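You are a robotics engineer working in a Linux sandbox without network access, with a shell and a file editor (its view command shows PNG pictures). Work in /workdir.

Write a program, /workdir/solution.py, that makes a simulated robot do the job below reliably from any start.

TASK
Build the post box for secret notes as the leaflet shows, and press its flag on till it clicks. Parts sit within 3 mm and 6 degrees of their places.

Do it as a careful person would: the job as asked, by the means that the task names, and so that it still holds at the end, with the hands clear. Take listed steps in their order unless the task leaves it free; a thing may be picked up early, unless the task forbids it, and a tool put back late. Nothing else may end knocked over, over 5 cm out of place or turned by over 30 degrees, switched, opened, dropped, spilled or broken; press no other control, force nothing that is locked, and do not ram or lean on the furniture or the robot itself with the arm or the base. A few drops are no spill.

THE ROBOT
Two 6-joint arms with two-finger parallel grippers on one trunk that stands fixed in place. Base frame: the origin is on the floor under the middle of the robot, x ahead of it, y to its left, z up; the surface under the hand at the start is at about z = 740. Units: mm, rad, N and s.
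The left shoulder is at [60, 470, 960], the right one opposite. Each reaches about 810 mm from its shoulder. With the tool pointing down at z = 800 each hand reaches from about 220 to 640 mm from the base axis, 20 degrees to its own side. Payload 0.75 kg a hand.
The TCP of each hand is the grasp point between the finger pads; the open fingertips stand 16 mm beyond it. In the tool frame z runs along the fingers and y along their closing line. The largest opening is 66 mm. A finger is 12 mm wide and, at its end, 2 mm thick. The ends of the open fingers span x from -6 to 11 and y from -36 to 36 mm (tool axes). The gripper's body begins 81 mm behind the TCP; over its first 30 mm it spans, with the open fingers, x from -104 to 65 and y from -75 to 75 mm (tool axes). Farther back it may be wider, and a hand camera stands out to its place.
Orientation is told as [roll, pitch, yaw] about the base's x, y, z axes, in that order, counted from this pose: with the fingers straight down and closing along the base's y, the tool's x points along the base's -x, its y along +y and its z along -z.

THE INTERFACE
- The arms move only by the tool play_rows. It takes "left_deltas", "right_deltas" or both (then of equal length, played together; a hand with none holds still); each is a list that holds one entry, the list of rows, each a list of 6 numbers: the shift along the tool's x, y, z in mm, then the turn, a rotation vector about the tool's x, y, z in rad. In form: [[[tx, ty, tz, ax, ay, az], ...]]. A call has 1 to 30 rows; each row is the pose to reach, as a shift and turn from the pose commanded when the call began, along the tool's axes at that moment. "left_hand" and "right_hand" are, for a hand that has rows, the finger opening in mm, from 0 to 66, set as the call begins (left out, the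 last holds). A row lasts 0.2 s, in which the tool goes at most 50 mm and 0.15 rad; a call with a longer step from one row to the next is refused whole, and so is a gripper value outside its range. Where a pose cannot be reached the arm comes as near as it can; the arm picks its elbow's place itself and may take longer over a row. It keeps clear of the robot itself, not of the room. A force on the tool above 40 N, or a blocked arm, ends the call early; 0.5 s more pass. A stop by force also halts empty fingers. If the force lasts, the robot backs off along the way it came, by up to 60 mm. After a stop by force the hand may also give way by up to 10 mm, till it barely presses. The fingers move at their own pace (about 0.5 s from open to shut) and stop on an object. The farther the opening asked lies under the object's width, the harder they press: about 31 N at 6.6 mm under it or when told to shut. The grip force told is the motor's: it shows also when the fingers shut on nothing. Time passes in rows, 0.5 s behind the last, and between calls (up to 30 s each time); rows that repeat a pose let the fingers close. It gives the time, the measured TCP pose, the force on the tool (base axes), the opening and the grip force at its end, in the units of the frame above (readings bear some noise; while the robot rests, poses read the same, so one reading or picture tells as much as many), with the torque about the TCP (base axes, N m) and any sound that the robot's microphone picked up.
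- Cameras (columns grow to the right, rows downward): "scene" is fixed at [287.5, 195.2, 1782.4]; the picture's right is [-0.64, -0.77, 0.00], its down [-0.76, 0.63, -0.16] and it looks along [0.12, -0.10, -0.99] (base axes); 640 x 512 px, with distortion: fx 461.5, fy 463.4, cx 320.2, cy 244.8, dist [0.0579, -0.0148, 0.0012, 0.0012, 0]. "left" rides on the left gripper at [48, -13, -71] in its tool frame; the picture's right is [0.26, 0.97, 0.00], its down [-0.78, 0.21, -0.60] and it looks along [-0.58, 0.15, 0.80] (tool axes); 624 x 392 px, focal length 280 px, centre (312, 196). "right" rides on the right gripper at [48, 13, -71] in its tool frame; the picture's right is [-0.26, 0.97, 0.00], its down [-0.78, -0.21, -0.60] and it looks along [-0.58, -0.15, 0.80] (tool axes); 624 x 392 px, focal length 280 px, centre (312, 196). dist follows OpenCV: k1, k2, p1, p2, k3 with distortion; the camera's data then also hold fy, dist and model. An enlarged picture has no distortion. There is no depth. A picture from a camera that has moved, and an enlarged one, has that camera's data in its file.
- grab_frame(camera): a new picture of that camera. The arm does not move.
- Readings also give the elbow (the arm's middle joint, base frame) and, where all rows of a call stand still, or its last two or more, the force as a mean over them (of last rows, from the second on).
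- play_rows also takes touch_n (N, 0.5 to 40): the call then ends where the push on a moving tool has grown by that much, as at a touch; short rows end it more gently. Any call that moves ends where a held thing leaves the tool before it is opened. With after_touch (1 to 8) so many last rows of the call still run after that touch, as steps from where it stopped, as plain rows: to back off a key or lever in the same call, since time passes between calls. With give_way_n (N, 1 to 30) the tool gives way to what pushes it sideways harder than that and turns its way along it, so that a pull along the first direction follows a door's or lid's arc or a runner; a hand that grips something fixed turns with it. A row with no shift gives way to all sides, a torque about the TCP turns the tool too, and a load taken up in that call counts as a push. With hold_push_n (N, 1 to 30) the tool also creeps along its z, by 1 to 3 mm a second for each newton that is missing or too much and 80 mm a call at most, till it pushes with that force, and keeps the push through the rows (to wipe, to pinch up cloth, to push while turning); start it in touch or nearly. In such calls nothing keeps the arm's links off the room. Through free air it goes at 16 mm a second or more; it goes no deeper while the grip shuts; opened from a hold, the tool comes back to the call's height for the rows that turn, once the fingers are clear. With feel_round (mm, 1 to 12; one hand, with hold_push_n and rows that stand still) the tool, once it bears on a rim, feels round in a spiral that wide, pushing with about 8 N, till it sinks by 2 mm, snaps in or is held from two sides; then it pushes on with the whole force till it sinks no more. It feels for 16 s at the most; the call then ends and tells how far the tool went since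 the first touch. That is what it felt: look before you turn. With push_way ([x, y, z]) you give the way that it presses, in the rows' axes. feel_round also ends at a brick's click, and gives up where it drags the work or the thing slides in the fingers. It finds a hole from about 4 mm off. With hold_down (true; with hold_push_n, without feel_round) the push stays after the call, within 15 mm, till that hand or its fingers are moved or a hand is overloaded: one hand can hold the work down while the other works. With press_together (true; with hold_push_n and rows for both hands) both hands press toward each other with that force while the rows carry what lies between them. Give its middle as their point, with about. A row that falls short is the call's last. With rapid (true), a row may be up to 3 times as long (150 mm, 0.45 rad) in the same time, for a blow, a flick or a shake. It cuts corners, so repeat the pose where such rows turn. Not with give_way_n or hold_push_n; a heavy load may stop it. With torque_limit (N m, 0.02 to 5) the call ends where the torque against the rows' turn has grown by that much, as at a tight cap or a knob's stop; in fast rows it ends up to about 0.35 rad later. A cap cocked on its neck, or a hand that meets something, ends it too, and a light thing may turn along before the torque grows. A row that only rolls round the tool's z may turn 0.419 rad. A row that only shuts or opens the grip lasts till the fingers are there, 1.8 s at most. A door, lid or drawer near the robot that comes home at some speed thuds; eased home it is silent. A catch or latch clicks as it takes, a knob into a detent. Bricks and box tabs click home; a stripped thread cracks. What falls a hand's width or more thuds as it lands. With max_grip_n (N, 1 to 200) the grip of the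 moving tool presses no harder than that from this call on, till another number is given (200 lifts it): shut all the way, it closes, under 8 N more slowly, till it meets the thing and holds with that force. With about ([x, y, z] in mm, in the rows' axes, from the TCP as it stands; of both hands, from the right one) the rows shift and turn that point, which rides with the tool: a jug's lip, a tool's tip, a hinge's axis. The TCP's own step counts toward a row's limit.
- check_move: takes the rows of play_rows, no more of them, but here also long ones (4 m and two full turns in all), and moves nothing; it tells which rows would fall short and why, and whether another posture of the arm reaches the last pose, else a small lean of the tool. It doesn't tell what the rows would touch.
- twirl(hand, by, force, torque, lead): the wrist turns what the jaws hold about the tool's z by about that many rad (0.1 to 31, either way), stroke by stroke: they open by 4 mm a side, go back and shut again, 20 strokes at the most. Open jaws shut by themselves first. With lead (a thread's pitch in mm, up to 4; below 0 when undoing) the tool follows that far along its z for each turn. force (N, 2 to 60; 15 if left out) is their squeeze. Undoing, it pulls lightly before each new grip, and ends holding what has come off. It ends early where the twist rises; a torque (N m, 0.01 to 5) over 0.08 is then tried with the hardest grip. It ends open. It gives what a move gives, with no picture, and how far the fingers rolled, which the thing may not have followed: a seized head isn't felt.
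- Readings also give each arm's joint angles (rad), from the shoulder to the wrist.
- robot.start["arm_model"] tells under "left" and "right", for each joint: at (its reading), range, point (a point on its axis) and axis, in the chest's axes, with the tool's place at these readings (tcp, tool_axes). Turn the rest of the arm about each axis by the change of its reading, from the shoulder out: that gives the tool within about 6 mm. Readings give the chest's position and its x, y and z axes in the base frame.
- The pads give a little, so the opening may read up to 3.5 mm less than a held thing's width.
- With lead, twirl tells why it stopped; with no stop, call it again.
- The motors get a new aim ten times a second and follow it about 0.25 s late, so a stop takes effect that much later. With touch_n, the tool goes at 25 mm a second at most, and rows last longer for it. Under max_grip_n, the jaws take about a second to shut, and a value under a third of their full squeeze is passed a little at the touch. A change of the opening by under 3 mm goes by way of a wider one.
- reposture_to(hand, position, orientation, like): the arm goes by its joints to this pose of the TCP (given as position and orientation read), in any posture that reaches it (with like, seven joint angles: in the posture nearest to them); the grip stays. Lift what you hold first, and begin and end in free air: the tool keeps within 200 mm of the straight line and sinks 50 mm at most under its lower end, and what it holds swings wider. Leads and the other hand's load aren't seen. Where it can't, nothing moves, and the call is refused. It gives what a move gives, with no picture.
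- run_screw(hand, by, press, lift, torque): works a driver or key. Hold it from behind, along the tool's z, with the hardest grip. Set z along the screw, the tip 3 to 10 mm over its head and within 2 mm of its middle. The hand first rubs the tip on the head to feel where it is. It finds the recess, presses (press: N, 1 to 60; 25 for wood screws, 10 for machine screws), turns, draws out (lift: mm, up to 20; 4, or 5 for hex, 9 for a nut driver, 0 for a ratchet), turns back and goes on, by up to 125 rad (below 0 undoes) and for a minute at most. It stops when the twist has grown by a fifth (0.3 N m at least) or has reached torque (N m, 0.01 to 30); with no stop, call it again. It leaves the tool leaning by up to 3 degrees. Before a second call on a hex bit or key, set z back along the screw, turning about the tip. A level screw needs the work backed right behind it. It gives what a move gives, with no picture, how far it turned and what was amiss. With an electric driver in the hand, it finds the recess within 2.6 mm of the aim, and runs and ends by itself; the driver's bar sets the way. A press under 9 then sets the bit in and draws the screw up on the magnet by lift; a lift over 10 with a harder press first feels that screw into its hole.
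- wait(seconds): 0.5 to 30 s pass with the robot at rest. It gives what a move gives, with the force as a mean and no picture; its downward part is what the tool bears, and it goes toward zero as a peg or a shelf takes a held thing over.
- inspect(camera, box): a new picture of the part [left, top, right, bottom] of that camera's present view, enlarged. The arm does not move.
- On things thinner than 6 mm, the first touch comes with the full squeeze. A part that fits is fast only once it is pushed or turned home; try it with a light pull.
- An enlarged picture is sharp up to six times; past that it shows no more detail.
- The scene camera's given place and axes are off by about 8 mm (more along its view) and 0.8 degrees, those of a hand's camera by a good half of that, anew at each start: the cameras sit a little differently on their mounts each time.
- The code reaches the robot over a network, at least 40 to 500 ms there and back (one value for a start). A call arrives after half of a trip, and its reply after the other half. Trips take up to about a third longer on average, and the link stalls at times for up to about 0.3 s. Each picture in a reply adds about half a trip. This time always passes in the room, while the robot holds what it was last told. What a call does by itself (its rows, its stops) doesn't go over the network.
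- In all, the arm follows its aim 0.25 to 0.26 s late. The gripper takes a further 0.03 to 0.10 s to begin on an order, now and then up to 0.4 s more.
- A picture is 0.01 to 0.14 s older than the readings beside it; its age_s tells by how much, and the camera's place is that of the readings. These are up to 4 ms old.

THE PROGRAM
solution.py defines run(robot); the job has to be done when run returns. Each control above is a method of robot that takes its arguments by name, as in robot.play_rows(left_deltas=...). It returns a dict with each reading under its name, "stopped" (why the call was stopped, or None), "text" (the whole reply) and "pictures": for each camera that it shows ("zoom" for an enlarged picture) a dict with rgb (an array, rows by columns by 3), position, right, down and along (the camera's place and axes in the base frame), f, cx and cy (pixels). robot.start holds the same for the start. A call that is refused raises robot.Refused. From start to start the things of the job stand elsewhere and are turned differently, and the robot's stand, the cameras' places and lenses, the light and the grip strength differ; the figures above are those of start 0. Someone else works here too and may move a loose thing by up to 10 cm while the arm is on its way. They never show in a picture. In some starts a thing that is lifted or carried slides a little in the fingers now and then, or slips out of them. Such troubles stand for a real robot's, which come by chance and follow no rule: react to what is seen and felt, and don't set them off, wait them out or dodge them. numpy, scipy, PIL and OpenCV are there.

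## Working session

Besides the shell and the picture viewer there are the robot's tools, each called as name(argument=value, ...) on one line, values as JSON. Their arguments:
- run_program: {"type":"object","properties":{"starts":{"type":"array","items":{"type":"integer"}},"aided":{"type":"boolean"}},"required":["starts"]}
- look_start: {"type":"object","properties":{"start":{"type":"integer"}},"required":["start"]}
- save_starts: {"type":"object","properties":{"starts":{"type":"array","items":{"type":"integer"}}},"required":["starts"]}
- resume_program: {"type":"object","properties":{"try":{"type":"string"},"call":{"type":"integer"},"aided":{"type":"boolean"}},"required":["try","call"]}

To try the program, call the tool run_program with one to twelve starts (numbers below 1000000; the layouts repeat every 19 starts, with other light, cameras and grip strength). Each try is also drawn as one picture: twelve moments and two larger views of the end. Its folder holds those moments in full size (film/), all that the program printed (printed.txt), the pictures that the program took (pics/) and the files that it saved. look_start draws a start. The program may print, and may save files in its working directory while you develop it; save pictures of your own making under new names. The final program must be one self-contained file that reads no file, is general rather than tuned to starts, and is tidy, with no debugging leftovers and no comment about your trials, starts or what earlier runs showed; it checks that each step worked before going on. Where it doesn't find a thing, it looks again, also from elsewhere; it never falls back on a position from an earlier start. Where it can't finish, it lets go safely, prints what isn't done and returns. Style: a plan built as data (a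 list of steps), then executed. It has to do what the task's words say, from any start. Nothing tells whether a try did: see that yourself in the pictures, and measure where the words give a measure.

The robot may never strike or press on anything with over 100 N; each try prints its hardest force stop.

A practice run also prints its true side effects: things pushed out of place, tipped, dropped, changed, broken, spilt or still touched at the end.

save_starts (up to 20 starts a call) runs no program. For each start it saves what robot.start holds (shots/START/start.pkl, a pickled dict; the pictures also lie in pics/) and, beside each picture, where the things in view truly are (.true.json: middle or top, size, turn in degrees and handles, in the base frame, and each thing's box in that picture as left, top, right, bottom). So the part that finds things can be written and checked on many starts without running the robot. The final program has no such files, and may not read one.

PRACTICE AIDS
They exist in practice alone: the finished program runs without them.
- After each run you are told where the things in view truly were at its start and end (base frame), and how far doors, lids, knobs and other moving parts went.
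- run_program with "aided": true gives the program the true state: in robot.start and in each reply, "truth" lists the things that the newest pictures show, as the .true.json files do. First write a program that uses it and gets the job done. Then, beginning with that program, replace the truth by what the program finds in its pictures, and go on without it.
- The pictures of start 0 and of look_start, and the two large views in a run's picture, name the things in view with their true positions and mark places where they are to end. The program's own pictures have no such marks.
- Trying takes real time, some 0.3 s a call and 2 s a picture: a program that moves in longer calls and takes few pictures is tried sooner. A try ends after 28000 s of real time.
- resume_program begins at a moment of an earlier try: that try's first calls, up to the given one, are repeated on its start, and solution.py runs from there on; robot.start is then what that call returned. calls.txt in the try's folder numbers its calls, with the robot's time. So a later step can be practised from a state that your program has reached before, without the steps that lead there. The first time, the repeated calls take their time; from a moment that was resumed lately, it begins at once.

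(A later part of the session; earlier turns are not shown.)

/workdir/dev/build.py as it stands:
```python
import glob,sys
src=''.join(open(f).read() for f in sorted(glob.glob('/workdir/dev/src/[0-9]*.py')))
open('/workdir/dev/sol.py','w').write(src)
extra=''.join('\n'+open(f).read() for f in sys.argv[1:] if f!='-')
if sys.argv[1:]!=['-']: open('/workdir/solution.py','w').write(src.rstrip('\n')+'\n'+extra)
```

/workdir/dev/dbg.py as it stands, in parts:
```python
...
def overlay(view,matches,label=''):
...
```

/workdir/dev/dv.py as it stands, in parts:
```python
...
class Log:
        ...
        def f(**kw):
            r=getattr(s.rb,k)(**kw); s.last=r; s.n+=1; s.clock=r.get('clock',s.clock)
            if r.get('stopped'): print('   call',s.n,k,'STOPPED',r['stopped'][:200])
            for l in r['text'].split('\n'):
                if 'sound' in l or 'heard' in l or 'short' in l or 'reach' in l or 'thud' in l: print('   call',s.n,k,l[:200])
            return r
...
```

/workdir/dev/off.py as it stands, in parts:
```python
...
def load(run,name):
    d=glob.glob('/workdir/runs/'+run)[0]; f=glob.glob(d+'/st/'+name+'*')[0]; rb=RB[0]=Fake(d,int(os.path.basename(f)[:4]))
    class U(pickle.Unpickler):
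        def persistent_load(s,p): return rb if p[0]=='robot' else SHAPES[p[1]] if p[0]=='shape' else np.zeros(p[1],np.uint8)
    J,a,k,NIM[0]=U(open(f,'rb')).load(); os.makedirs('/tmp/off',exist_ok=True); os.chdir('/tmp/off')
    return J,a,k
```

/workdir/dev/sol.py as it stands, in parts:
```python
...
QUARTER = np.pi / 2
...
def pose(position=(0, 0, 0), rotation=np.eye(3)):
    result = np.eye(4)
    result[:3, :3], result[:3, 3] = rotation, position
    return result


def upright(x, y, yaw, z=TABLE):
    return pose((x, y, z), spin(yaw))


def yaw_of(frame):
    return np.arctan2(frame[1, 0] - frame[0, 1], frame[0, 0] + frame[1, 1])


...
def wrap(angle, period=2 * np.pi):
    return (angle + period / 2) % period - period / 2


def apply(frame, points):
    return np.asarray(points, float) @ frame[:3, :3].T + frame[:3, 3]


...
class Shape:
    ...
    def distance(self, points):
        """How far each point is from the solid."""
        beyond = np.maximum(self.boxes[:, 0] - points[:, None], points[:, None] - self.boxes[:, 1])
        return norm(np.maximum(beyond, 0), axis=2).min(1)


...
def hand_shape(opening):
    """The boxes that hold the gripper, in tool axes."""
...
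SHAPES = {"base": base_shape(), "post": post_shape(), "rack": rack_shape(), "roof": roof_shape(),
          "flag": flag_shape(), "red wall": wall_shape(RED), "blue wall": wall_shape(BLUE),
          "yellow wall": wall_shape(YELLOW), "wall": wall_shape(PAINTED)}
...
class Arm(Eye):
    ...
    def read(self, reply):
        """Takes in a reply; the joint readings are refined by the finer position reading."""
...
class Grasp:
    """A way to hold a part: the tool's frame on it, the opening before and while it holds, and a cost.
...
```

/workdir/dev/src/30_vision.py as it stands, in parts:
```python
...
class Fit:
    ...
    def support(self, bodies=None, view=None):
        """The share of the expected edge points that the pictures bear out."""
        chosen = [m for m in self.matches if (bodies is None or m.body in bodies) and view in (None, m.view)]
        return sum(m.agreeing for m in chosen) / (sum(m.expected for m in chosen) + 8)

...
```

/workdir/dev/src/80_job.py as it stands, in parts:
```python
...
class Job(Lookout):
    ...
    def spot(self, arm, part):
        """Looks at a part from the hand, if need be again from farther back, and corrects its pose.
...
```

```bash
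cd /workdir/dev; python build.py -; cat > /tmp/f1.py <<'E'
exec(open('/workdir/dev/sol.py').read())
np.set_printoptions(precision=2,suppress=True,linewidth=200)
sh=SHAPES['flag']
dense=np.array([(0,2+(26-2)*a,47.6+(8.7*(1-a))*b) for a in np.linspace(0,1,13) for b in np.linspace(-1,1,7)])
for h in (13.5,11.5):
  for phi in (0,0.2,0.39,0.5,0.6,0.7,0.8,1.0,np.pi-0.8,np.pi-0.6,np.pi-0.39,np.pi):
    row=[]
    for tilt in np.arange(-1,6)*0.17:
        g=Grasp((0,0,h),10,-QUARTER+phi,tilt,34,18)
        d=hand_shape(19).distance(apply(inv(g.frame),sh.sparse)).min()
        dd=hand_shape(18).distance(apply(inv(g.frame),dense))
        row.append('%4.1f/%2d'%(d,(dd==0).sum()))
    p=inv(g.frame)[:3,1]
    print(h,'%5.2f'%phi,*row,p)
E
python /tmp/f1.py; grep -h "build .* flag" /workdir/runs/039_*/log.txt /workdir/runs/037_*/log.txt | cut -c1-150; cat /tmp/g1.py /tmp/t2.py /tmp/t8.py
```

```text
13.5  0.00  0.5/ 0  0.5/ 0  0.5/ 0  0.5/ 0  0.5/ 0  0.5/ 0  0.5/ 0 [ 0.66  0.   -0.75]
13.5  0.20  0.7/ 0  0.7/ 0  0.7/ 0  0.7/ 0  0.7/ 0  0.7/ 0  0.7/ 0 [ 0.65  0.2  -0.74]
13.5  0.39  0.5/ 0  0.5/ 0  0.5/14  0.5/14  0.5/14  0.5/14  0.5/14 [ 0.61  0.38 -0.69]
13.5  0.50  0.5/ 0  0.1/ 7  0.0/28  0.0/28  0.0/28  0.0/28  0.0/28 [ 0.58  0.48 -0.66]
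13.5  0.60  0.6/ 5  0.0/28  0.0/42  0.0/42  0.0/42  0.0/42  0.0/37 [ 0.54  0.56 -0.62]
13.5  0.70  0.0/15  0.0/42  0.0/49  0.0/49  0.0/49  0.0/49  0.0/36 [ 0.5   0.64 -0.57]
13.5  0.80  0.0/21  0.0/49  0.0/49  0.0/49  0.0/49  0.0/49  0.0/32 [ 0.46  0.72 -0.52]
13.5  1.00  0.0/49  0.0/56  0.0/56  0.0/56  0.0/56  0.0/51  0.0/12 [ 0.36  0.84 -0.41]
13.5  2.34  0.0/49  0.0/42  0.0/12  0.8/ 0  1.0/ 0  1.0/ 0  1.0/ 0 [-0.46  0.72  0.52]
13.5  2.54  0.0/42  0.0/21  1.1/ 0  1.1/ 0  1.1/ 0  1.1/ 0  1.1/ 0 [-0.54  0.56  0.62]
13.5  2.75  0.0/ 7  0.6/ 0  0.6/ 0  0.6/ 0  0.6/ 0  0.6/ 0  0.6/ 0 [-0.61  0.38  0.69]
13.5  3.14  0.5/ 0  0.5/ 0  0.5/ 0  0.5/ 0  0.5/ 0  0.5/ 0  0.5/ 0 [-0.66  0.    0.75]
11.5  0.00  0.5/ 0  0.5/ 0  0.5/ 0  0.5/ 0  0.5/ 0  0.5/ 0  0.5/ 0 [ 0.66  0.   -0.75]
11.5  0.20  0.7/ 0  0.7/ 0  0.7/ 0  0.7/ 0  0.7/ 0  0.7/ 0  0.7/ 0 [ 0.65  0.2  -0.74]
11.5  0.39  0.5/ 0  0.5/ 0  0.5/14  0.5/14  0.5/14  0.5/14  0.5/14 [ 0.61  0.38 -0.69]
11.5  0.50  0.5/ 0  0.1/ 7  0.0/28  0.0/28  0.0/28  0.0/28  0.0/27 [ 0.58  0.48 -0.66]
11.5  0.60  0.6/ 3  0.0/28  0.0/42  0.0/42  0.0/42  0.0/42  0.0/31 [ 0.54  0.56 -0.62]
11.5  0.70  0.0/14  0.0/42  0.0/49  0.0/49  0.0/49  0.0/48  0.0/27 [ 0.5   0.64 -0.57]
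11.5  0.80  0.0/21  0.0/49  0.0/49  0.0/49  0.0/49  0.0/48  0.0/20 [ 0.46  0.72 -0.52]
11.5  1.00  0.0/48  0.0/56  0.0/56  0.0/56  0.0/56  0.0/47  0.7/ 0 [ 0.36  0.84 -0.41]
11.5  2.34  0.0/49  0.0/42  0.1/10  1.0/ 0  1.0/ 0  1.0/ 0  1.0/ 0 [-0.46  0.72  0.52]
11.5  2.54  0.0/42  0.0/21  1.1/ 0  1.1/ 0  1.1/ 0  1.1/ 0  1.1/ 0 [-0.54  0.56  0.62]
11.5  2.75  0.0/ 7  0.6/ 0  0.6/ 0  0.6/ 0  0.6/ 0  0.6/ 0  0.6/ 0 [-0.61  0.38  0.69]
11.5  3.14  0.5/ 0  0.5/ 0  0.5/ 0  0.5/ 0  0.5/ 0  0.5/ 0  0.5/ 0 [-0.66  0.    0.75]
 772  2045 build right flag 0.1 [ 470.33 -300.72  740.  ] [  0.   0. 132.] [ 0.   0.  13.5] 10.0
 436  1098 build left flag 0.02 [533.26 179.67 740.  ] [  0.   0. 132.] [ 0.   0.  13.5] 10.0
 562  1515 build left flag 0.02 [408.52 278.36 740.  ] [  0.   0. 132.] [ 0.   0.  13.5] 10.0
 462  1262 build left flag 0.3 [414.04 198.77 740.  ] [  0.   0. 132.] [ 0.   0.  13.5] 10.0
 506  1400 build left flag 1.22 [299.23 468.78 977.85] [  0.   0. 132.] [ 0.   0.  13.5] 14.0
 568  1590 build left flag 0.25 [413.05 200.89 740.  ] [  0.   0. 132.] [ 0.   0.  13.5] 10.0
 514  1284 build left flag 0.03 [419.21 200.21 740.  ] [  0.   0. 132.] [ 0.   0.  13.5] 10.0
 464  1157 build right flag 0.14 [ 591.33 -338.42  740.  ] [  0.   0. 132.] [ 0.   0.  13.5] 10.0
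 438  1028 build left flag 0.81 [520.64  11.28 740.  ] [  0.   0. 132.] [ 0.   0.  13.5] 29.0
 550  1339 build right flag 0.36 [ 473.37 -295.93  740.  ] [  0.   0. 132.] [ 0.   0.  13.5] 19.0
 460  1269 build right flag 0.12 [ 471.44 -337.96  740.  ] [  0.   0. 132.] [ 0.   0.  13.5] 10.0
 543  1485 build right flag 0.81 [ 546.73 -153.9   740.  ] [  0.   0. 132.] [ 0.   0.  13.5] 19.0
 467  1172 build right flag 0.65 [ 549.18 -158.75  740.  ] [  0.   0. 132.] [ 0.   0.  13.5] 19.0
 465   975 build left flag 1.16 [526.72  30.18 740.  ] [  0.   0. 132.] [ 0.   0.  13.5] 29.0
 493  1118 build right flag 0.02 [ 568.87 -284.57  740.  ] [  0.   0. 132.] [ 0.   0.  13.5] 10.0
 440   973 build left flag 0.45 [571.26 110.3  740.  ] [  0.   0. 132.] [ 0.   0.  13.5] 19.0
 528  1249 build right flag 0.08 [ 454.5  -276.93  740.  ] [  0.   0. 132.] [ 0.   0.  13.5] 10.0
 524  1231 build left flag 0.02 [414.01 276.37 740.  ] [  0.   0. 132.] [ 0.   0.  13.5] 10.0
 443   941 build left flag 0.31 [411.95 195.35 740.  ] [  0.   0. 132.] [ 0.   0.  13.5] 10.0
 511  1164 build right flag 0.03 [ 588.36 -332.39  740.  ] [  0.   0. 132.] [ 0.   0.  13.5] 10.0
 572  1210 build right flag 0.28 [ 472.75 -298.83  740.  ] [  0.   0. 132.] [ 0.   0.  13.5] 19.0
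 485  1064 build right flag 0.25 [ 477.01 -340.03  740.  ] [  0.   0. 132.] [ 0.   0.  13.5] 10.0
exec(open('/workdir/dev/off.py').read())
import io,contextlib
def st(f):
    class U(pickle.Unpickler):
        def persistent_load(s,p): return None if p[0]=='robot' else SHAPES[p[1]] if p[0]=='shape' else None
    return U(open(f,'rb')).load()
kind=sys.argv[1]; pats=sys.argv[2:]
for pat in pats:
  for d in sorted(glob.glob('/workdir/runs/'+pat.split(':')[0]+'*')):
    L={int(l.split()[0]):l for l in open(d+'/log.txt') if ' gauge ' in l}
    fs=sorted(glob.glob(d+'/st/'+(pat.split(':')+[''])[1]+'*gauge*'))
    for f in fs:
        J,a,k,_=st(f)
        if kind!='all' and kind not in a[0].load.kind: continue
        n=os.path.basename(f); J,a,k=load(os.path.basename(d),n); arm=a[0]
        J.arms[0].partner,J.arms[1].partner=J.arms[::-1]
        g0=arm.grip; buf=io.StringIO(); t=time.time()
        try:
            with contextlib.redirect_stdout(buf): J.gauge(*a,**k)
        except Trouble as e: buf.write('TROUBLE')
        old=re.search(r'part (\[.*?\])',L[int(n[:4])+2])[1]; s=buf.getvalue()
        v=re.search(r'v\d+',s)[0]; os.rename(v+'.jpg','%s_%s.jpg'%(d[-3:],n[:4]))
        x=deg(difference(arm.grip@arm.grasp.pinch,g0@arm.grasp.pinch))
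        yaw=np.degrees(wrap(yaw_of(arm.load.frame)-yaw_of(J.base.frame),QUARTER))
        print(d[-12:],n[:4],arm.load.kind[:4],'old',old,'new',re.search(r'part (.*) base',s)[1],x.round(1),'yaw %.1f'%yaw,'%.1fs'%(time.time()-t),'TROUBLE'*('TROUBLE' in s),re.findall('pennant (.*)',s)[:2],flush=True)
exec(open('/workdir/dev/off.py').read())
import multiprocessing as mp,time
def one(f):
    run,n=f.split('/')[-3],f.split('/')[-1][:4]
    try: J,a,k=load(run,n+'_spot')
    except Exception as e: return None
    arm,part=a; was=(part.holder or part).frame
    got=[]; globals()['note']=lambda *w: got.append(w)
    def no(*a,**k): raise KeyError
    arm.move=no; t=time.time()
    try: ok=J.spot(*a)
    except KeyError: ok=False
    w=got[0]
    old=[l for l in open('/workdir/runs/'+run+'/log.txt') if ' spot ' in l and int(l.split()[0])==int(n)+1][0]
    m=re.search(r'spot (\S+) (\S+) \[(.*)\]',old); op=np.array(m[3].split(),float)
    return (min(w[0].support(),w[2]),min(float(m[1]),float(m[2])),norm(w[3]-op),'%s %s %-11s %s sup %.2f %.2f old %s %s d %s yaw %.1f t %.1f'%(run,n,part.kind,ok,w[0].support(),w[2],m[1],m[2],w[3]-op,w[4],time.time()-t))
fs=sorted(glob.glob('/workdir/runs/'+sys.argv[1]+'*/st/*_spot.pkl'))
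with mp.Pool(2) as P: R=[r for r in P.map(one,fs) if r]
print(len(R),'mean new',np.mean([r[0] for r in R]),'old',np.mean([r[1] for r in R]))
for r in R:
    if r[0]<.62 or r[0]<r[1]-.07 or r[2]>1.2: print(r[3])
# replay the first survey of each run: does the stricter evidence still find everything?
exec(open('/workdir/dev/off.py').read())
import multiprocessing as mp
def one(f):
    run,n=f.split('/')[-3],f.split('/')[-1][:4]
    J,a,k=load(run,n+'_survey'); out=[]
    for arm in J.arms: arm.move=arm.follow=lambda *a,**k:None
    def nt(*w):
        if isinstance(w[0],Fit) and w[1]=='sight': out.append('%s %.2f/%.2f'%(w[3][:2],w[0].support(),w[0].evidence))
        if w[0]=='edge': out.append('edge %d'%w[1]); raise KeyError
    globals()['note']=nt
    rb=RB[0]; rb.todo=[t for t in rb.todo]
    try: J.survey()
    except Exception as e: out.append(repr(e)[:20])
    return run+' '+' '.join(out)
fs=[sorted(glob.glob(d+'/st/*_survey.pkl'))[1] for d in sorted(glob.glob('/workdir/runs/03[78]*'))]
with mp.Pool(2) as P:
    for r in P.map(one,fs): print(r[:230])
```

```bash
cd /workdir; ls runs/039_start153 | grep -v "^v[0-9]"; cat runs/039_start153/printed.txt | head -30; ls runs/039_start153/film; tail -n 30 runs/039_start153/calls.txt | cut -c1-100 | tail -5
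```

```text
calls.txt
film
film.png
log.txt
pics
printed.txt
solution.py
st
00_0s.png
01_53s.png
02_102s.png
03_180s.png
04_290s.png
05_407s.png
06_634s.png
07_827s.png
08_1028s.png
09_1270s.png
10_1491s.png
11_1751s.png
623 1736.9 s play_rows
624 1737.3 s inspect
625 1737.8 s inspect
626 1745.3 s play_rows
627 1750.4 s play_rows
```

```bash
cd /workdir; (python /tmp/g1.py flag 039_start15[0-4] > /tmp/o1.txt &  python /tmp/g1.py flag 039_start15[5-9] > /tmp/o2.txt; wait); cat /tmp/o1.txt /tmp/o2.txt | sed 's/np.float64//g; s/  */ /g' | cut -c1-230
```

```text
039_start150 0788 flag old [0.73, 0.67] new [0.71, 0.67] box [0.83, 0.84] ([0.73, 0.75, 0.69, 0.75, 0.64], 12, (0.8)) [ 1.5 1. 1.6 -0.1 2.7 0. ] yaw 0.4 3.5s ['38.5 30.8 -2', '41.0 34.3 2']
039_start150 0794 flag old [0.78, 0.6] new [0.8, 0.6] box [0.82, 0.86] ([0.77, 0.75, 0.74, 0.64, 0.75], 5.0, (0.9)) [ 0.1 0.1 -0.6 -0. -0.5 -0. ] yaw 0.2 3.6s ['47.0 47.0 0', '46.6 46.5 1']
039_start150 0801 flag old [0.69, 0.7] new [0.69, 0.7] box [0.85, 0.86] ([0.79, 0.75, 0.73, 0.64, 0.72], 5.0, (0.9)) [-0.1 -0. 0.6 -0.1 0.9 0. ] yaw -0.2 3.5s ['46.1 46.1 0', '46.4 46.3 1']
039_start151 0447 flag old [0.76, 0.74] new [0.73, 0.74] box [0.86, 0.82] ([0.75, 0.78, 0.79, 0.8, 0.77], 12, (0.8)) [-0.7 -0.1 1.8 0. -0.3 0.3] yaw -0.4 3.5s ['-7.7 -18.1 -12', '-7.3 -17.2 -13']
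039_start151 0453 flag old [0.85, 0.66] new [0.85, 0.68] box [0.78, 0.85] ([0.86, 0.81, 0.79, 0.81, 0.82], 5.0, (0.8)) [ 0.1 -0. -0.1 0.3 0.4 0.2] yaw -0.3 3.5s ['-7.5 -18.8 -13', '-7.4 -18.7 -13']
039_start151 0460 flag old [0.79, 0.72] new [0.78, 0.72] box [0.78, 0.82] ([0.86, 0.86, 0.81, 0.86, 0.83], 5.0, (0.8)) [ 0.1 -0.1 -0.2 0.1 -0.8 -0. ] yaw 0.2 3.5s ['-8.2 -21.9 -13', '-8.2 -22.0 -13']
039_start152 0575 flag old [0.21, 0.58] new [0.6, 0.76] box [0.83, 0.85] ([0.72, 0.73, 0.75, 0.5, 0.69], 12, (0.9)) [ 0.8 -0.5 2.1 -0.8 -1.4 -3.2] yaw 3.6 3.2s ['31.4 26.5 -4', '39.8 38.1 2']
039_start152 0581 flag old [0.56, 0.77] new [0.67, 0.69] box [0.87, 0.88] ([0.55, 0.77, 0.75, 0.68, 0.55], 5.0, (0.7)) [ 1.3 7.2 3.3 -0.7 -1.7 -3. ] yaw 2.9 3.2s ['1.0 -26.8 26', '44.5 42.2 3']
039_start152 0587 flag old [0.56, 0.69] new [0.65, 0.75] box [0.81, 0.88] ([0.79, 0.77, 0.62, 0.45, 0.79], 5.0, (0.8)) [-0.1 0.4 0.3 -0.7 0.4 -2.5] yaw 2.6 3.1s ['44.6 39.9 3', '41.9 39.8 2']
039_start153 0473 flag old [0.46, 0.57] new [0.66, 0.78] box [0.81, 0.84] ([0.83, 0.76, 0.77, 0.83, 0.65], 12, (0.7)) [-0.8 0.1 0.6 0.3 -0.8 0.1] yaw 0.3 3.1s ['81.7 81.5 1', '84.5 82.9 3']
039_start153 0479 flag old [0.51, 0.62] new [0.72, 0.63] box [0.75, 0.86] ([0.64, 0.8, 0.7, 0.81, 0.79], 5.0, (0.7)) [-1.5 0. 0.1 -0.5 9.6 -1.7] yaw 1.7 3.3s ['47.3 25.5 12', '88.9 88.9 0']
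039_start153 0486 flag old [0.57, 0.56] new [0.66, 0.68] box [0.75, 0.86] ([0.61, 0.77, 0.72, 0.55, 0.63], 5.0, (0.8)) [-1.7 0.2 -0.1 0. 10.8 -1. ] yaw 0.9 3.2s ['46.6 20.7 14', '88.5 88.4 -1']
039_start153 0490 flag old [0.44, 0.33] new [0.69, 0.67] box [0.77, 0.85] ([0.59, 0.77, 0.78, 0.62, 0.37], 5.0, (0.8)) [-1.4 -0.4 -2. 0.3 12.2 0.1] yaw -0.1 3.0s ['36.5 -0.6 16', '94.8 94.7 -1']
039_start153 0497 flag old [0.5, 0.23] new [0.71, 0.69] box [0.82, 0.83] ([0.42, 0.78, 0.69, 0.49, 0.77], 5.0, (0.7)) [-5.1 1.1 -3.6 0.3 24. -3.1] yaw 3.0 3.3s ['-13.7 -51.7 29', '91.1 90.9 1']
039_start153 0509 flag old [0.47, 0.28] new [0.71, 0.72] box [0.82, 0.86] ([0.45, 0.81, 0.76, 0.4, 0.54], 12, (0.8)) [-5.3 1.1 -0.5 0.4 25.8 2.6] yaw -2.7 2.9s ['-4.6 -51.0 29', '65.2 57.5 -15']
039_start153 0578 flag old [0.32, 0.3] new [0.69, 0.59] box [0.86, 0.86] ([0.78, 0.67, 0.72, 0.47, 0.6], 12, (0.9)) [-0.5 0.1 0.3 2.6 -0.7 12.6] yaw -13.5 2.8s ['114.1 44.7 -13', '78.2 44.7 -10']
039_start153 0586 flag old [0.47, 0.46] new [0.53, 0.39] box [0.87, 0.86] ([0.49, 0.37, 0.46, 0.43, 0.49], 5.0, (1.0)) [ 4.2 0.8 18.9 10. 2.9 40.9] yaw -42.1 3.0s ['19.1 19.1 0', '-1.3 -18.9 -30']
039_start153 0590 flag old [0.52, 0.41] new [0.79, 0.69] box [0.84, 0.86] ([0.44, 0.49, 0.79, 0.44, 0.7], 5.0, (0.9)) [-8.8 3.3 2.1 2.9 2.1 12.3] yaw -12.6 2.9s ['44.5 -10.7 -30', '-5.2 -17.3 -30']
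039_start153 0597 flag old [0.64, 0.53] new [0.68, 0.59] box [0.81, 0.84] ([0.34, 0.59, 0.65, 0.47, 0.62], 5.0, (0.9)) [-9.9 3. 3.1 3.6 -1.5 14.2] yaw -14.5 3.0s ['57.9 -5.5 -30', '76.9 45.4 -10']
039_start153 0603 flag old [0.65, 0.53] new [0.78, 0.53] box [0.85, 0.86] ([0.71, 0.32, 0.47, 0.68, 0.46], 5.0, (0.9)) [-0.1 0.4 0.4 3. -0.5 13.9] yaw -14.7 3.1s ['109.8 29.0 -15', '-7.9 -8.3 1']
039_start153 0610 flag old [0.61, 0.67] new [0.76, 0.68] box [0.82, 0.86] ([0.84, 0.75, 0.34, 0.32, 0.38], 5.0, (0.9)) [ 0.2 -0. 0. 3.3 -0.8 13.4] yaw -13.9 2.9s ['112.5 36.6 -14', '103.6 36.3 -17']
039_start153 0617 flag old [0.61, 0.59] new [0.73, 0.66] box [0.85, 0.87] ([0.81, 0.71, 0.6, 0.34, 0.76], 5.0, (0.9)) [-0.1 0.2 0.2 3.3 -1.6 12.9] yaw -13.6 3.0s ['110.6 38.9 -13', '89.5 25.0 -20']
039_start154 0532 flag old [0.83, 0.71] new [0.78, 0.68] box [0.74, 0.81] ([0.82, 0.86, 0.82, 0.74, 0.68], 12, (0.6)) [-0.5 0.8 1.6 -1.1 -0.3 -6.3] yaw 6.5 3.2s ['56.6 53.0 7', '57.4 56.9 2']
039_start154 0539 flag old [0.85, 0.74] new [0.73, 0.69] box [0.81, 0.8] ([0.86, 0.87, 0.67, 0.7, 0.61], 5.0, (0.6)) [-0. -0.1 0. -0.8 -0.9 -4.3] yaw 4.5 2.6s ['92.7 90.6 4', '89.4 89.4 0']
039_start154 0545 flag old [0.79, 0.82] new [0.74, 0.72] box [0.85, 0.82] ([0.85, 0.85, 0.87, 0.86, 0.49], 5.0, (0.7)) [-0. 0. 0.1 -1.2 -0.6 -5.9] yaw 6.1 2.5s ['63.2 60.4 6', '59.9 59.9 0']
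039_start155 0478 flag old [0.35, 0.68] new [0.78, 0.76] box [0.82, 0.81] ([0.63, 0.84, 0.84, 0.78, 0.53], 12, (0.8)) [-0.7 0.9 4.4 1. 2.4 1.3] yaw -1.1 3.0s ['18.6 -3.3 -5', '30.0 24.6 -2']
039_start155 0484 flag old [0.47, 0.74] new [0.73, 0.75] box [0.79, 0.82] ([0.65, 0.76, 0.8, 0.64, 0.59], 5.0, (0.8)) [ 6.5 -5.1 2.7 1.3 1. 1.3] yaw -1.6 3.0s ['-3.0 -38.1 24', '33.2 4.9 -9']
039_start155 0491 flag old [0.37, 0.79] new [0.65, 0.71] box [0.8, 0.82] ([0.74, 0.77, 0.62, 0.77, 0.63], 5.0, (0.8)) [ 4.9 -4.1 1.7 0.7 0.4 1.4] yaw -1.3 3.1s ['5.7 -37.9 23', '45.1 30.4 -4']
039_start155 0499 flag old [0.18, 0.69] new [0.78, 0.7] box [0.81, 0.8] ([0.68, 0.79, 0.81, 0.76, 0.54], 5.0, (0.8)) [ 3.8 -2.3 0.6 0.2 -1. 1.6] yaw -1.9 3.2s ['12.0 -30.7 20', '44.2 29.4 -4']
039_start155 0506 flag old [0.39, 0.69] new [0.71, 0.83] box [0.76, 0.8] ([0.69, 0.79, 0.82, 0.58, 0.63], 5.0, (0.8)) [ 7.3 -6.2 2. 0.2 -1.1 1.7] yaw -1.3 3.1s ['-12.4 -38.1 27', '35.8 7.4 -9']
039_start155 0513 flag old [0.29, 0.77] new [0.73, 0.74] box [0.79, 0.81] ([0.72, 0.8, 0.66, 0.76, 0.66], 5.0, (0.9)) [ 6. -4.6 1.7 -0.2 -1.4 1.7] yaw -1.7 3.5s ['-2.2 -38.8 25', '43.8 30.0 -4']
039_start155 0520 flag old [0.64, 0.6] new [0.74, 0.68] box [0.82, 0.83] ([0.62, 0.78, 0.76, 0.46, 0.53], 5.0, (1.0)) [ 3.6 -2.7 0.7 -0.6 -1.1 1.7] yaw -1.7 3.1s ['8.6 -36.1 23', '45.4 24.2 -5']
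039_start156 0451 flag old [0.73, 0.76] new [0.64, 0.74] box [0.78, 0.76] ([0.82, 0.84, 0.74, 0.77, 0.58], 12, (0.7)) [-1.6 0.1 0.4 -2.1 -1.2 -4.9] yaw 5.4 3.5s ['62.8 61.0 8', '83.4 82.6 2']
039_start156 0457 flag old [0.69, 0.76] new [0.6, 0.79] box [0.81, 0.79] ([0.87, 0.79, 0.84, 0.64, 0.65], 5.0, (0.7)) [-0.1 0.1 -0. -2.6 1. -4.5] yaw 5.0 3.5s ['72.5 69.6 5', '70.1 66.1 7']
039_start156 0464 flag old [0.72, 0.72] new [0.7, 0.81] box [0.78, 0.79] ([0.89, 0.8, 0.81, 0.61, 0.51], 5.0, (0.7)) [-0.1 -0. 0. -1.8 0.2 -3.4] yaw 3.9 3.5s ['70.7 69.0 3', '69.6 65.6 7']
039_start157 0567 flag old [0.65, 0.5] new [0.73, 0.67] box [0.88, 0.84] ([0.8, 0.77, 0.75, 0.61, 0.72], 12, (1.1)) [ 0.4 -0.1 0.7 -0. 0.8 0.4] yaw 0.0 4.0s ['1.5 1.4 -1', '1.5 1.5 0']
039_start157 0573 flag old [0.77, 0.73] new [0.8, 0.7] box [0.79, 0.87] ([0.84, 0.77, 0.8, 0.77, 0.83], 5.0, (1.1)) [ 0.3 0.3 -0.2 0.4 -8. 0.7] yaw -0.6 3.8s ['-2.8 -5.5 -3', '-1.6 -2.2 -1']
039_start157 0580 flag old [0.78, 0.64] new [0.78, 0.64] box [0.88, 0.89] ([0.77, 0.72, 0.59, 0.72, 0.42], 5.0, (1.1)) [ 0.2 0.1 -0.3 0.2 -1.2 0.6] yaw -0.9 3.6s ['-1.9 -3.4 -2', '-2.6 -3.3 -1']
039_start157 0584 flag old [0.86, 0.55] new [0.86, 0.55] box [0.87, 0.86] ([0.68, 0.65, 0.65, 0.57, 0.42], 5.0, (1.2)) [ 0. 0. -0.3 0.2 -0. 0.6] yaw -0.6 3.6s ['-1.8 -2.6 -1', '-2.2 -3.1 -2']
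039_start157 0592 flag old [0.75, 0.66] new [0.69, 0.66] box [0.9, 0.85] ([0.83, 0.75, 0.79, 0.71, 0.55], 5.0, (1.1)) [-0. -0.1 0.4 0.2 0.7 0.3] yaw -0.4 3.7s ['3.9 3.9 0', '3.5 3.5 0']
039_start157 0599 flag old [0.77, 0.65] new [0.77, 0.58] box [0.86, 0.87] ([0.78, 0.75, 0.76, 0.76, 0.56], 5.0, (1.3)) [ 0.2 -0. -0.1 0.1 0.1 0.3] yaw -0.1 3.2s ['5.4 5.4 0', '4.9 4.9 0']
039_start158 0474 flag old [0.7, 0.69] new [0.69, 0.69] box [0.83, 0.85] ([0.8, 0.77, 0.78, 0.65, 0.69], 12, (0.8)) [ 0.6 0.4 -0.2 0.2 0.9 -0.3] yaw 0.7 2.8s ['31.4 29.2 -1', '25.7 21.6 -2']
039_start158 0480 flag old [0.67, 0.65] new [0.67, 0.65] box [0.86, 0.85] ([0.76, 0.68, 0.7, 0.64, 0.56], 5.0, (0.9)) [ 0. -0.1 0. 0.3 0.3 -0.4] yaw 0.4 2.9s ['31.1 31.1 0', '26.1 9.8 4']
039_start158 0486 flag old [0.62, 0.72] new [0.56, 0.77] box [0.83, 0.87] ([0.77, 0.74, 0.73, 0.61, 0.65], 5.0, (1.0)) [ 0.1 -0.1 -0.2 0.1 0.4 -1.3] yaw 1.6 2.9s ['30.2 29.5 1', '20.4 -2.0 6']
039_start159 0560 flag old [0.74, 0.69] new [0.71, 0.71] box [0.83, 0.81] ([0.79, 0.77, 0.67, 0.45, 0.77], 12, (1.1)) [-2.5 -0.1 0.7 -0.4 0. -0.1] yaw 0.0 3.4s ['3.7 3.7 0', '9.3 8.6 -1']
039_start159 0566 flag old [0.59, 0.71] new [0.65, 0.71] box [0.74, 0.79] ([0.81, 0.76, 0.62, 0.81, 0.3], 5.0, (1.2)) [-0.7 0.1 0.6 2.3 0.9 6.5] yaw -7.0 3.0s ['7.8 -1.1 -8', '-0.5 -1.5 -2']
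039_start159 0572 flag old [0.48, 0.56] new [0.45, 0.56] box [0.72, 0.83] ([0.63, 0.63, 0.3, 0.61, 0.63], 5.0, (1.2)) [ 0.3 -0.1 0. -0. -0.4 0. ] yaw -0.1 3.3s ['0.3 -6.3 -6', '-5.8 -8.5 -4']
```

```bash
cd /workdir/dev; cat lay.py | head -30; python - <<'E'
import pickle
L=pickle.load(open('/workdir/dev/layouts.pkl','rb'))
print(type(L),len(L)); k=list(L)[0] if isinstance(L,dict) else 0; print(k,L[k])
E
ls /workdir/runs | tail -50 | tr '\n' ' '; ls /workdir/shots | tr '\n' ' '
```

```text
import pickle,numpy as np,cv2
from sol import *
L=pickle.load(open('/workdir/dev/layouts.pkl','rb'))
def tframe(t): return upright(*t['centre'][:2],np.radians(t['yaw']),t['foot_top_z'][0])
def bodies(T):
    g=lambda n:[t for t in T if n in t['name']]
    B=[Body('base',tframe(g('box base')[0]))]+[Body('post',tframe(t)) for t in g('grooved')]
    red=g('slotted')[0]['centre']; B.append(Body('rack',upright(red[0]+57,red[1],0)))
    B+=[Body({RED:'red',BLUE:'blue',YELLOW:'yellow'}[c]+' wall',upright(red[0]+57+x,red[1],0,746)) for x,c in RACK_SLOTS]
    B+=[Body('roof',tframe(g('roof')[0])),Body('flag',tframe(g('flag')[0])@pose((0,-8.5,0)))]
    return B
S=.42
def px(p): p=np.array(p,float); return np.stack([(430-p[...,1])*S,(780-p[...,0])*S],-1).round().astype(np.int32)
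def draw(B,label,extra=(),T=()):
    im=np.full((int(600*S),int(800*S),3),255,np.uint8)
    for y in (470,-470): cv2.circle(im,tuple(px((60,y)).tolist()),int(590*S),(200,200,200),1,cv2.LINE_AA)
    col={'base':(0,120,200),'post':(0,0,0),'rack':(150,150,150),'roof':(0,0,255),'flag':(0,160,0)}
    for b in B:
        c=b.corners[[0,2,6,4]]; cv2.polylines(im,[px(c)],True,col.get(b.kind,(255,0,0)),1,cv2.LINE_AA)
        if b.kind in('base',): cv2.line(im,tuple(px(b.position).tolist()),tuple(px(apply(b.frame,(62,0,0))).tolist()),(0,120,200))
        if b.kind=='post': cv2.line(im,tuple(px(b.position).tolist()),tuple(px(apply(b.frame,(25,25,0))).tolist()),(0,0,0))
    for f,c in extra: cv2.polylines(im,[px(apply(f,grid((-62,62),(-62,62),(0,))[[0,1,3,2]]))],True,c,1,cv2.LINE_AA)
    for t in T:
        if t['name'] in('leaflet','seal holder','note bundle'):
            cv2.polylines(im,[px(apply(tframe(t),grid((-.5,.5),(-.5,.5),(0,))[[0,1,3,2]]*t['size']))],True,(200,0,200),1,cv2.LINE_AA)
    cv2.putText(im,label,(3,im.shape[0]-5),0,.45,(0,0,0),1); im[-1]=0; im[:,-1]=0; return im
def sheet(ims,n=5):
    ims=ims+[ims[0]*0]*(-len(ims)%n); return np.vstack([np.hstack(ims[i:i+n]) for i in range(0,len(ims),n)])
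if __name__=='__main__':
    cv2.imwrite('a.png',sheet([draw(bodies(L[k]),str(k),T=L[k]) for k in sorted(L)]))
<class 'dict'> 19
0 [{'name': 'post box base', 'centre': [596.0, -65.0, 750.0], 'size': [124.0, 124.0, 20.0], 'yaw': 128.0, 'tilt': 0, 'foot_top_z': [740.0, 760.0], 'box': [190, 198, 237, 248]}, {'name': 'grooved post', 'centre': [476.0, 108.0, 785.0], 'size': [20.0, 20.0, 90.0], 'yaw': -99.0, 'tilt': 0, 'foot_top_z': [740.0, 830.0], 'box': [279, 171, 299, 216]}, {'name': 'grooved post', 'centre': [284.0, 183.0, 785.0], 'size': [20.0, 20.0, 90.0], 'yaw': 5.0, 'tilt': 0, 'foot_top_z': [740.0, 830.0], 'box': [360, 63, 391, 100]}, {'name': 'grooved post', 'centre': [425.0, 137.0, 785.0], 'size': [20.0, 20.0, 90.0], 'yaw': -102.0, 'tilt': 0, 'foot_top_z': [740.0, 830.0], 'box': [304, 148, 323, 193]}, {'name': 'grooved post', 'centre': [415.0, 177.0, 785.0], 'size': [20.0, 20.0, 90.0], 'yaw': -176.0, 'tilt': 0, 'foot_top_z': [740.0, 830.0], 'box': [332, 148, 352, 191]}, {'name': 'slotted wall', 'centre': [378.0, -105.0, 783.0], 'size': [73.0, 4.0, 75.0], 'yaw': -90.0, 'tilt': 0, 'foot_top_z': [746.0, 821.0], 'box': [96, 91, 180, 122]}, {'name': 'plywood wall', 'centre': [454.0, -105.0, 783.0], 'size': [73.0, 4.0, 75.0], 'yaw': -90.0, 'tilt': 0, 'foot_top_z': [746.0, 821.0], 'box': [120, 143, 147, 152]}, {'name': 'plywood wall', 'centre': [416.0, -105.0, 783.0], 'size': [73.0, 4.0, 75.0], 'yaw': -90.0, 'tilt': 0, 'foot_top_z': [746.0, 821.0], 'box': [104, 117, 182, 147]}, {'name': 'plywood wall', 'centre': [492.0, -105.0, 783.0], 'size': [73.0, 4.0, 75.0], 'yaw': -90.0, 'tilt': 0, 'foot_top_z': [746.0, 821.0]}, {'name': 'post box roof', 'centre': [572.0, 269.0, 765.0], 'size': [116.0, 116.0, 50.0], 'yaw': 126.0, 'tilt': 0, 'foot_top_z': [740.0, 790.0], 'box': [325, 204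, 399, 261]}, {'name': 'flag', 'centre': [313.0, -1.0, 769.0], 'size': [18.0, 35.0, 59.0], 'yaw': -39.0, 'tilt': 0, 'foot_top_z': [740.0, 799.0], 'box': [213, 51, 234, 84]}, {'name': 'note bundle', 'centre': [445.0, -345.0, 748.0], 'size': [86.0, 49.0, 17.0], 'yaw': -6.0, 'tilt': 0, 'foot_top_z': [740.0, 757.0], 'box': [0, 80, 21, 139]}, {'name': 'pink mailer left inner wall', 'centre': [413.0, -454.0, 741.0], 'handles': [[413.0, -434.0, 741.0]], 'moves': 'turns', 'axis': [1.0, 0.0, 0.0], 'pivot': [413.0, -482.0, 741.0], 'now': 0.0, 'shut_open': [90.0, 0.0]}]
035_start109 035_start113 035_start95 035_start97 035_start99 036_start113 036_start115 036_start117 036_start119 036_start120 036_start121 036_start122 036_start124 036_start125 036_start126 036_start127 036_start129 037_start121 037_start126 037_start127 037_start130 037_start131 037_start133 037_start134 037_start135 037_start136 037_start137 037_start138 037_start139 038_start140 038_start141 038_start142 038_start143 038_start144 038_start145 038_start146 038_start147 038_start148 038_start149 039_start150 039_start151 039_start152 039_start153 039_start154 039_start155 039_start156 039_start157 039_start158 039_start159 040_start159 0 1 10 11 12 13 14 15 16 17 18 2 3 4 5 6 7 8 9 
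```

```bash
cd /workdir/dev; cat > /tmp/f2.py <<'E'
exec(open('/workdir/dev/off.py').read())
import multiprocessing as mp,time
LAY=pickle.load(open('/workdir/dev/layouts.pkl','rb'))
def st(f):
    class U(pickle.Unpickler):
        def persistent_load(s,p): return None if p[0]=='robot' else SHAPES[p[1]] if p[0]=='shape' else None
    return U(open(f,'rb')).load()
def one(f):
    run,n=f.split('/')[-3],f.split('/')[-1][:4]
    try:
        J,a,k,_=st(f)
        if a[1].kind!='flag': return None
        J,a,k=load(run,n+'_spot')
    except Exception as e: return run+n+repr(e)
    arm,part=a; was=part.frame
    t=[x for x in LAY[int(run.split('start')[1])%19] if x['name']=='flag'][0]
    tf=upright(*t['centre'][:2],np.radians(t['yaw']))@pose((0,-8.5,0))
    got=[]; globals()['note']=lambda *w: got.append(w)
    def no(*a,**k): raise KeyError
    arm.move=no
    try: ok=J.spot(*a)
    except KeyError: ok=False
    w=[g for g in got if isinstance(g[0],Fit)][0]; pn=[g[1:] for g in got if g[0]=='pennant']
    v=w[0].matches[0].view
    cv2.imwrite('/tmp/off/s%s_%s_%s.jpg'%(run[:3],run[-3:],n),overlay(v,w[0].matches,run[-3:]+' '+n))
    old=[l for l in open('/workdir/runs/'+run+'/log.txt') if ' spot ' in l and int(l.split()[0])==int(n)+1][0]
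    oy=float(old.split()[-1])
    d=inv(arm.tool)[:3,:3]@part.frame[:3,1]
    init=norm(was[:2,3]-tf[:2,3])<20
    e=lambda y: np.degrees(wrap(y-yaw_of(tf))) if init else np.nan
    return '%s %s %s %s sup %.2f phi %4.0f  before %5.1f old %5.1f new %5.1f  change old %5.1f new %5.1f %s'%(run,n,arm.name[0],ok,w[0].support(),np.degrees(np.arctan2(d[1],d[0])),e(yaw_of(was)),e(yaw_of(was)+np.radians(oy)),e(yaw_of(part.frame)),oy,w[4],[tuple(map(float,p)) for p in pn[:2]])
fs=sorted(glob.glob('/workdir/runs/'+sys.argv[1]+'*/st/*_spot.pkl'))
with mp.Pool(2) as P:
    for r in P.map(one,fs):
        if r: print(r)
E
python /tmp/f2.py '03[79]'
```

```text
037_start121 0470 r True sup 0.76 phi   -1  before   0.1 old   0.7 new   0.7  change old   0.6 new   0.6 [(8.7, 3.8, 3.0), (8.8, 8.8, 0.0)]
037_start126 0467 l True sup 0.70 phi   25  before  -0.7 old  -0.5 new  -0.5  change old   0.2 new   0.2 [(66.9, 66.4, -1.0), (66.9, 66.6, -1.0)]
037_start127 0495 r True sup 0.81 phi -179  before  -0.1 old  -0.7 new  -0.9  change old  -0.6 new  -0.8 [(0.0, 0.0, 0.0)]
037_start130 0442 l True sup 0.79 phi    1  before   0.1 old  -0.1 new  -0.0  change old  -0.2 new  -0.2 [(31.0, 31.0, 0.0)]
037_start131 0061 r True sup 0.79 phi  157  before  -0.8 old  -0.8 new  -0.8  change old   0.0 new  -0.1 [(31.0, 30.9, -1.0)]
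037_start131 0080 r True sup 0.83 phi  156  before   nan old   nan new   nan  change old   2.1 new   2.0 [(35.7, 35.2, -1.0)]
037_start131 0530 r True sup 0.70 phi   21  before   nan old   nan new   nan  change old   1.2 new   1.3 [(53.9, 50.0, -2.0), (54.4, 52.9, 1.0)]
037_start133 0083 l True sup 0.76 phi   23  before  -0.5 old  -0.7 new  -0.7  change old  -0.2 new  -0.2 [(72.6, 72.2, -1.0), (72.6, 72.6, 0.0)]
037_start133 0103 l True sup 0.82 phi   22  before   nan old   nan new   nan  change old  -0.3 new  -0.3 [(82.8, 82.8, 0.0)]
037_start133 0526 l True sup 0.80 phi   23  before   nan old   nan new   nan  change old   0.3 new   0.3 [(81.5, 81.5, 0.0)]
037_start134 0422 l True sup 0.75 phi  110  before  -0.1 old  -0.2 new  -0.5  change old  -0.1 new  -0.4 [(106.3, 105.4, -2.0), (106.6, 105.4, -2.0)]
037_start134 0442 l True sup 0.75 phi  110  before   nan old   nan new   nan  change old  -0.7 new  -0.9 [(105.8, 105.7, -1.0), (106.0, 105.6, -1.0)]
037_start134 0445 l True sup 0.74 phi -136  before   nan old   nan new   nan  change old   1.0 new   1.1 [(77.3, 76.6, 1.0), (77.3, 76.7, 1.0)]
037_start135 0453 l True sup 0.82 phi   89  before  -0.5 old   0.1 new   0.5  change old   0.6 new   1.1 [(127.3, 127.2, 1.0)]
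037_start136 0064 r True sup 0.84 phi  157  before   0.5 old   0.8 new   0.7  change old   0.3 new   0.2 [(35.6, 34.8, -1.0)]
037_start136 0082 r True sup 0.71 phi  157  before   nan old   nan new   nan  change old   0.1 new   0.1 [(46.9, 46.9, 0.0), (47.1, 47.1, 0.0)]
037_start136 0514 r True sup 0.67 phi -158  before   nan old   nan new   nan  change old   0.9 new   0.9 [(0.4, 0.4, 0.0), (0.2, 0.2, 0.0)]
037_start137 0331 r True sup 0.80 phi -135  before  -3.2 old   0.3 new   0.2  change old   3.5 new   3.4 [(39.5, 39.5, 0.0), (39.5, 39.5, 0.0)]
037_start138 0062 r True sup 0.74 phi  158  before  -0.7 old  -0.7 new  -0.8  change old  -0.0 new  -0.1 [(37.8, 36.9, -1.0), (37.9, 37.0, -1.0)]
037_start138 0081 r True sup 0.74 phi  157  before   nan old   nan new   nan  change old   1.0 new   0.9 [(40.3, 39.9, -1.0), (40.2, 40.1, -1.0)]
037_start138 0575 r True sup 0.68 phi   23  before   nan old   nan new   nan  change old   0.2 new   0.2 [(43.3, 43.0, -1.0), (43.6, 43.2, -1.0)]
037_start139 0068 r True sup 0.83 phi  157  before   0.8 old   0.4 new   0.4  change old  -0.4 new  -0.5 [(39.8, 39.8, 0.0)]
037_start139 0488 r True sup 0.72 phi   -1  before   nan old   nan new   nan  change old   0.5 new   0.6 [(25.0, 25.0, 0.0), (25.2, 25.2, 0.0)]
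039_start150 0064 r True sup 0.70 phi  157  before  -0.3 old   0.1 new   0.1  change old   0.4 new   0.4 [(38.1, 38.1, 0.0), (38.2, 38.2, 0.0)]
039_start150 0087 r True sup 0.79 phi -100  before   nan old   nan new   nan  change old  -0.1 new  -0.1 [(71.3, 71.3, 0.0)]
039_start150 0774 r True sup 0.77 phi   23  before   nan old   nan new   nan  change old   0.3 new   0.2 [(45.0, 40.1, 2.0), (44.9, 42.7, -1.0)]
039_start151 0211 l True sup 0.77 phi  179  before   0.2 old   1.2 new   1.2  change old   1.0 new   1.0 [(-0.8, -1.3, -1.0), (-0.7, -0.7, 0.0)]
039_start151 0229 l True sup 0.81 phi  -60  before   nan old   nan new   nan  change old  -1.2 new  -1.3 [(38.3, 37.7, -1.0)]
039_start151 0438 l True sup 0.86 phi  157  before   nan old   nan new   nan  change old   0.8 new   0.8 [(10.9, 10.0, -1.0)]
039_start152 0078 l True sup 0.76 phi   23  before   0.2 old  -0.6 new  -0.6  change old  -0.8 new  -0.8 [(69.9, 69.9, 0.0), (70.1, 70.1, 0.0)]
039_start152 0098 l True sup 0.66 phi -118  before   nan old   nan new   nan  change old  -1.1 new  -1.3 [(72.0, 72.0, 0.0), (71.6, 71.6, 0.0)]
039_start152 0564 l True sup 0.66 phi -157  before   nan old   nan new   nan  change old  -0.2 new  -0.2 [(40.3, 40.3, 0.0), (40.4, 40.4, 0.0)]
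039_start153 0440 l True sup 0.70 phi  111  before  -0.2 old  -1.7 new  -1.8  change old  -1.5 new  -1.6 [(101.0, 99.2, -2.0), (100.7, 99.2, -2.0)]
039_start153 0461 l True sup 0.71 phi  -42  before   nan old   nan new   nan  change old  -4.4 new  -4.5 [(17.2, 16.6, -1.0), (17.3, 16.5, -1.0)]
039_start153 0463 l True sup 0.70 phi -135  before   nan old   nan new   nan  change old   0.6 new   0.7 [(75.8, 75.2, 1.0), (75.6, 75.0, 1.0)]
039_start153 0542 l True sup 0.63 phi -105  before   nan old   nan new   nan  change old   0.3 new   0.3 []
039_start153 0567 l True sup 0.83 phi   63  before   nan old   nan new   nan  change old  -0.0 new   0.1 [(75.8, 75.0, 1.0)]
039_start153 0569 l True sup 0.69 phi   -0  before   nan old   nan new   nan  change old   0.0 new   0.0 [(31.6, 30.8, -1.0), (31.7, 26.1, 2.0)]
039_start154 0490 l True sup 0.75 phi   90  before  -0.4 old   1.0 new   0.2  change old   1.4 new   0.7 [(127.6, 127.4, 1.0), (126.4, 126.3, 1.0)]
039_start154 0513 l True sup 0.60 phi  175  before   nan old   nan new   nan  change old  -1.6 new  -1.6 [(19.1, 13.8, -2.0), (19.1, 19.1, 0.0)]
039_start154 0517 l True sup 0.83 phi -135  before   nan old   nan new   nan  change old   0.3 new   0.3 [(72.9, 72.9, 0.0)]
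039_start155 0070 r True sup 0.82 phi  157  before   1.2 old   1.0 new   0.9  change old  -0.2 new  -0.3 [(34.9, 33.8, -1.0)]
039_start155 0089 r True sup 0.79 phi  -71  before   nan old   nan new   nan  change old  -0.5 new  -0.6 [(82.5, 82.1, -1.0), (82.2, 82.2, 0.0)]
039_start155 0467 r True sup 0.79 phi   21  before   nan old   nan new   nan  change old   1.3 new   1.3 [(37.2, 35.5, -1.0)]
039_start156 0440 l True sup 0.70 phi  133  before  -0.9 old  -2.1 new  -2.1  change old  -1.2 new  -1.3 [(60.3, 59.4, -1.0), (60.0, 59.3, -1.0)]
039_start157 0061 r True sup 0.77 phi  156  before  -1.6 old  -0.7 new  -0.7  change old   0.9 new   0.8 [(33.7, 33.1, -1.0), (33.9, 33.4, -1.0)]
039_start157 0084 r True sup 0.63 phi  -99  before   nan old   nan new   nan  change old  -0.5 new  -0.5 [(55.9, 55.9, 0.0), (55.5, 55.5, 0.0)]
039_start157 0553 r True sup 0.68 phi   -1  before   nan old   nan new   nan  change old   0.6 new   0.6 [(17.9, 17.9, 0.0), (17.7, 7.2, 3.0)]
039_start158 0061 r True sup 0.82 phi  158  before   0.4 old   0.1 new   0.0  change old  -0.3 new  -0.3 [(39.2, 39.2, 0.0)]
039_start158 0080 r True sup 0.74 phi -103  before   nan old   nan new   nan  change old   0.3 new   0.3 [(62.8, 62.6, -1.0), (62.1, 62.1, 0.0)]
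039_start158 0462 r True sup 0.70 phi   23  before   nan old   nan new   nan  change old  -0.1 new  -0.2 [(38.7, 37.1, -1.0), (38.5, 33.4, 2.0)]
039_start159 0546 r True sup 0.72 phi    0  before   0.4 old   0.5 new   0.5  change old   0.1 new   0.1 [(31.6, 30.7, 1.0), (31.8, 31.0, 1.0)]
```

```bash
cd /tmp/off; python - <<'E'
import cv2,numpy as np
ims=[cv2.imread(f)[:,:624] for f in ('159_0560.jpg','159_0566.jpg','159_0572.jpg','154_0539.jpg','156_0457.jpg','153_0578.jpg','157_0573.jpg','151_0453.jpg','158_0480.jpg')]
ims=[cv2.resize(i,(624,392)) for i in ims]
cv2.imwrite('/workdir/dev/a.png',np.vstack([np.hstack(ims[i:i+3]) for i in (0,3,6)]))
E
```

```text
(no output)
```

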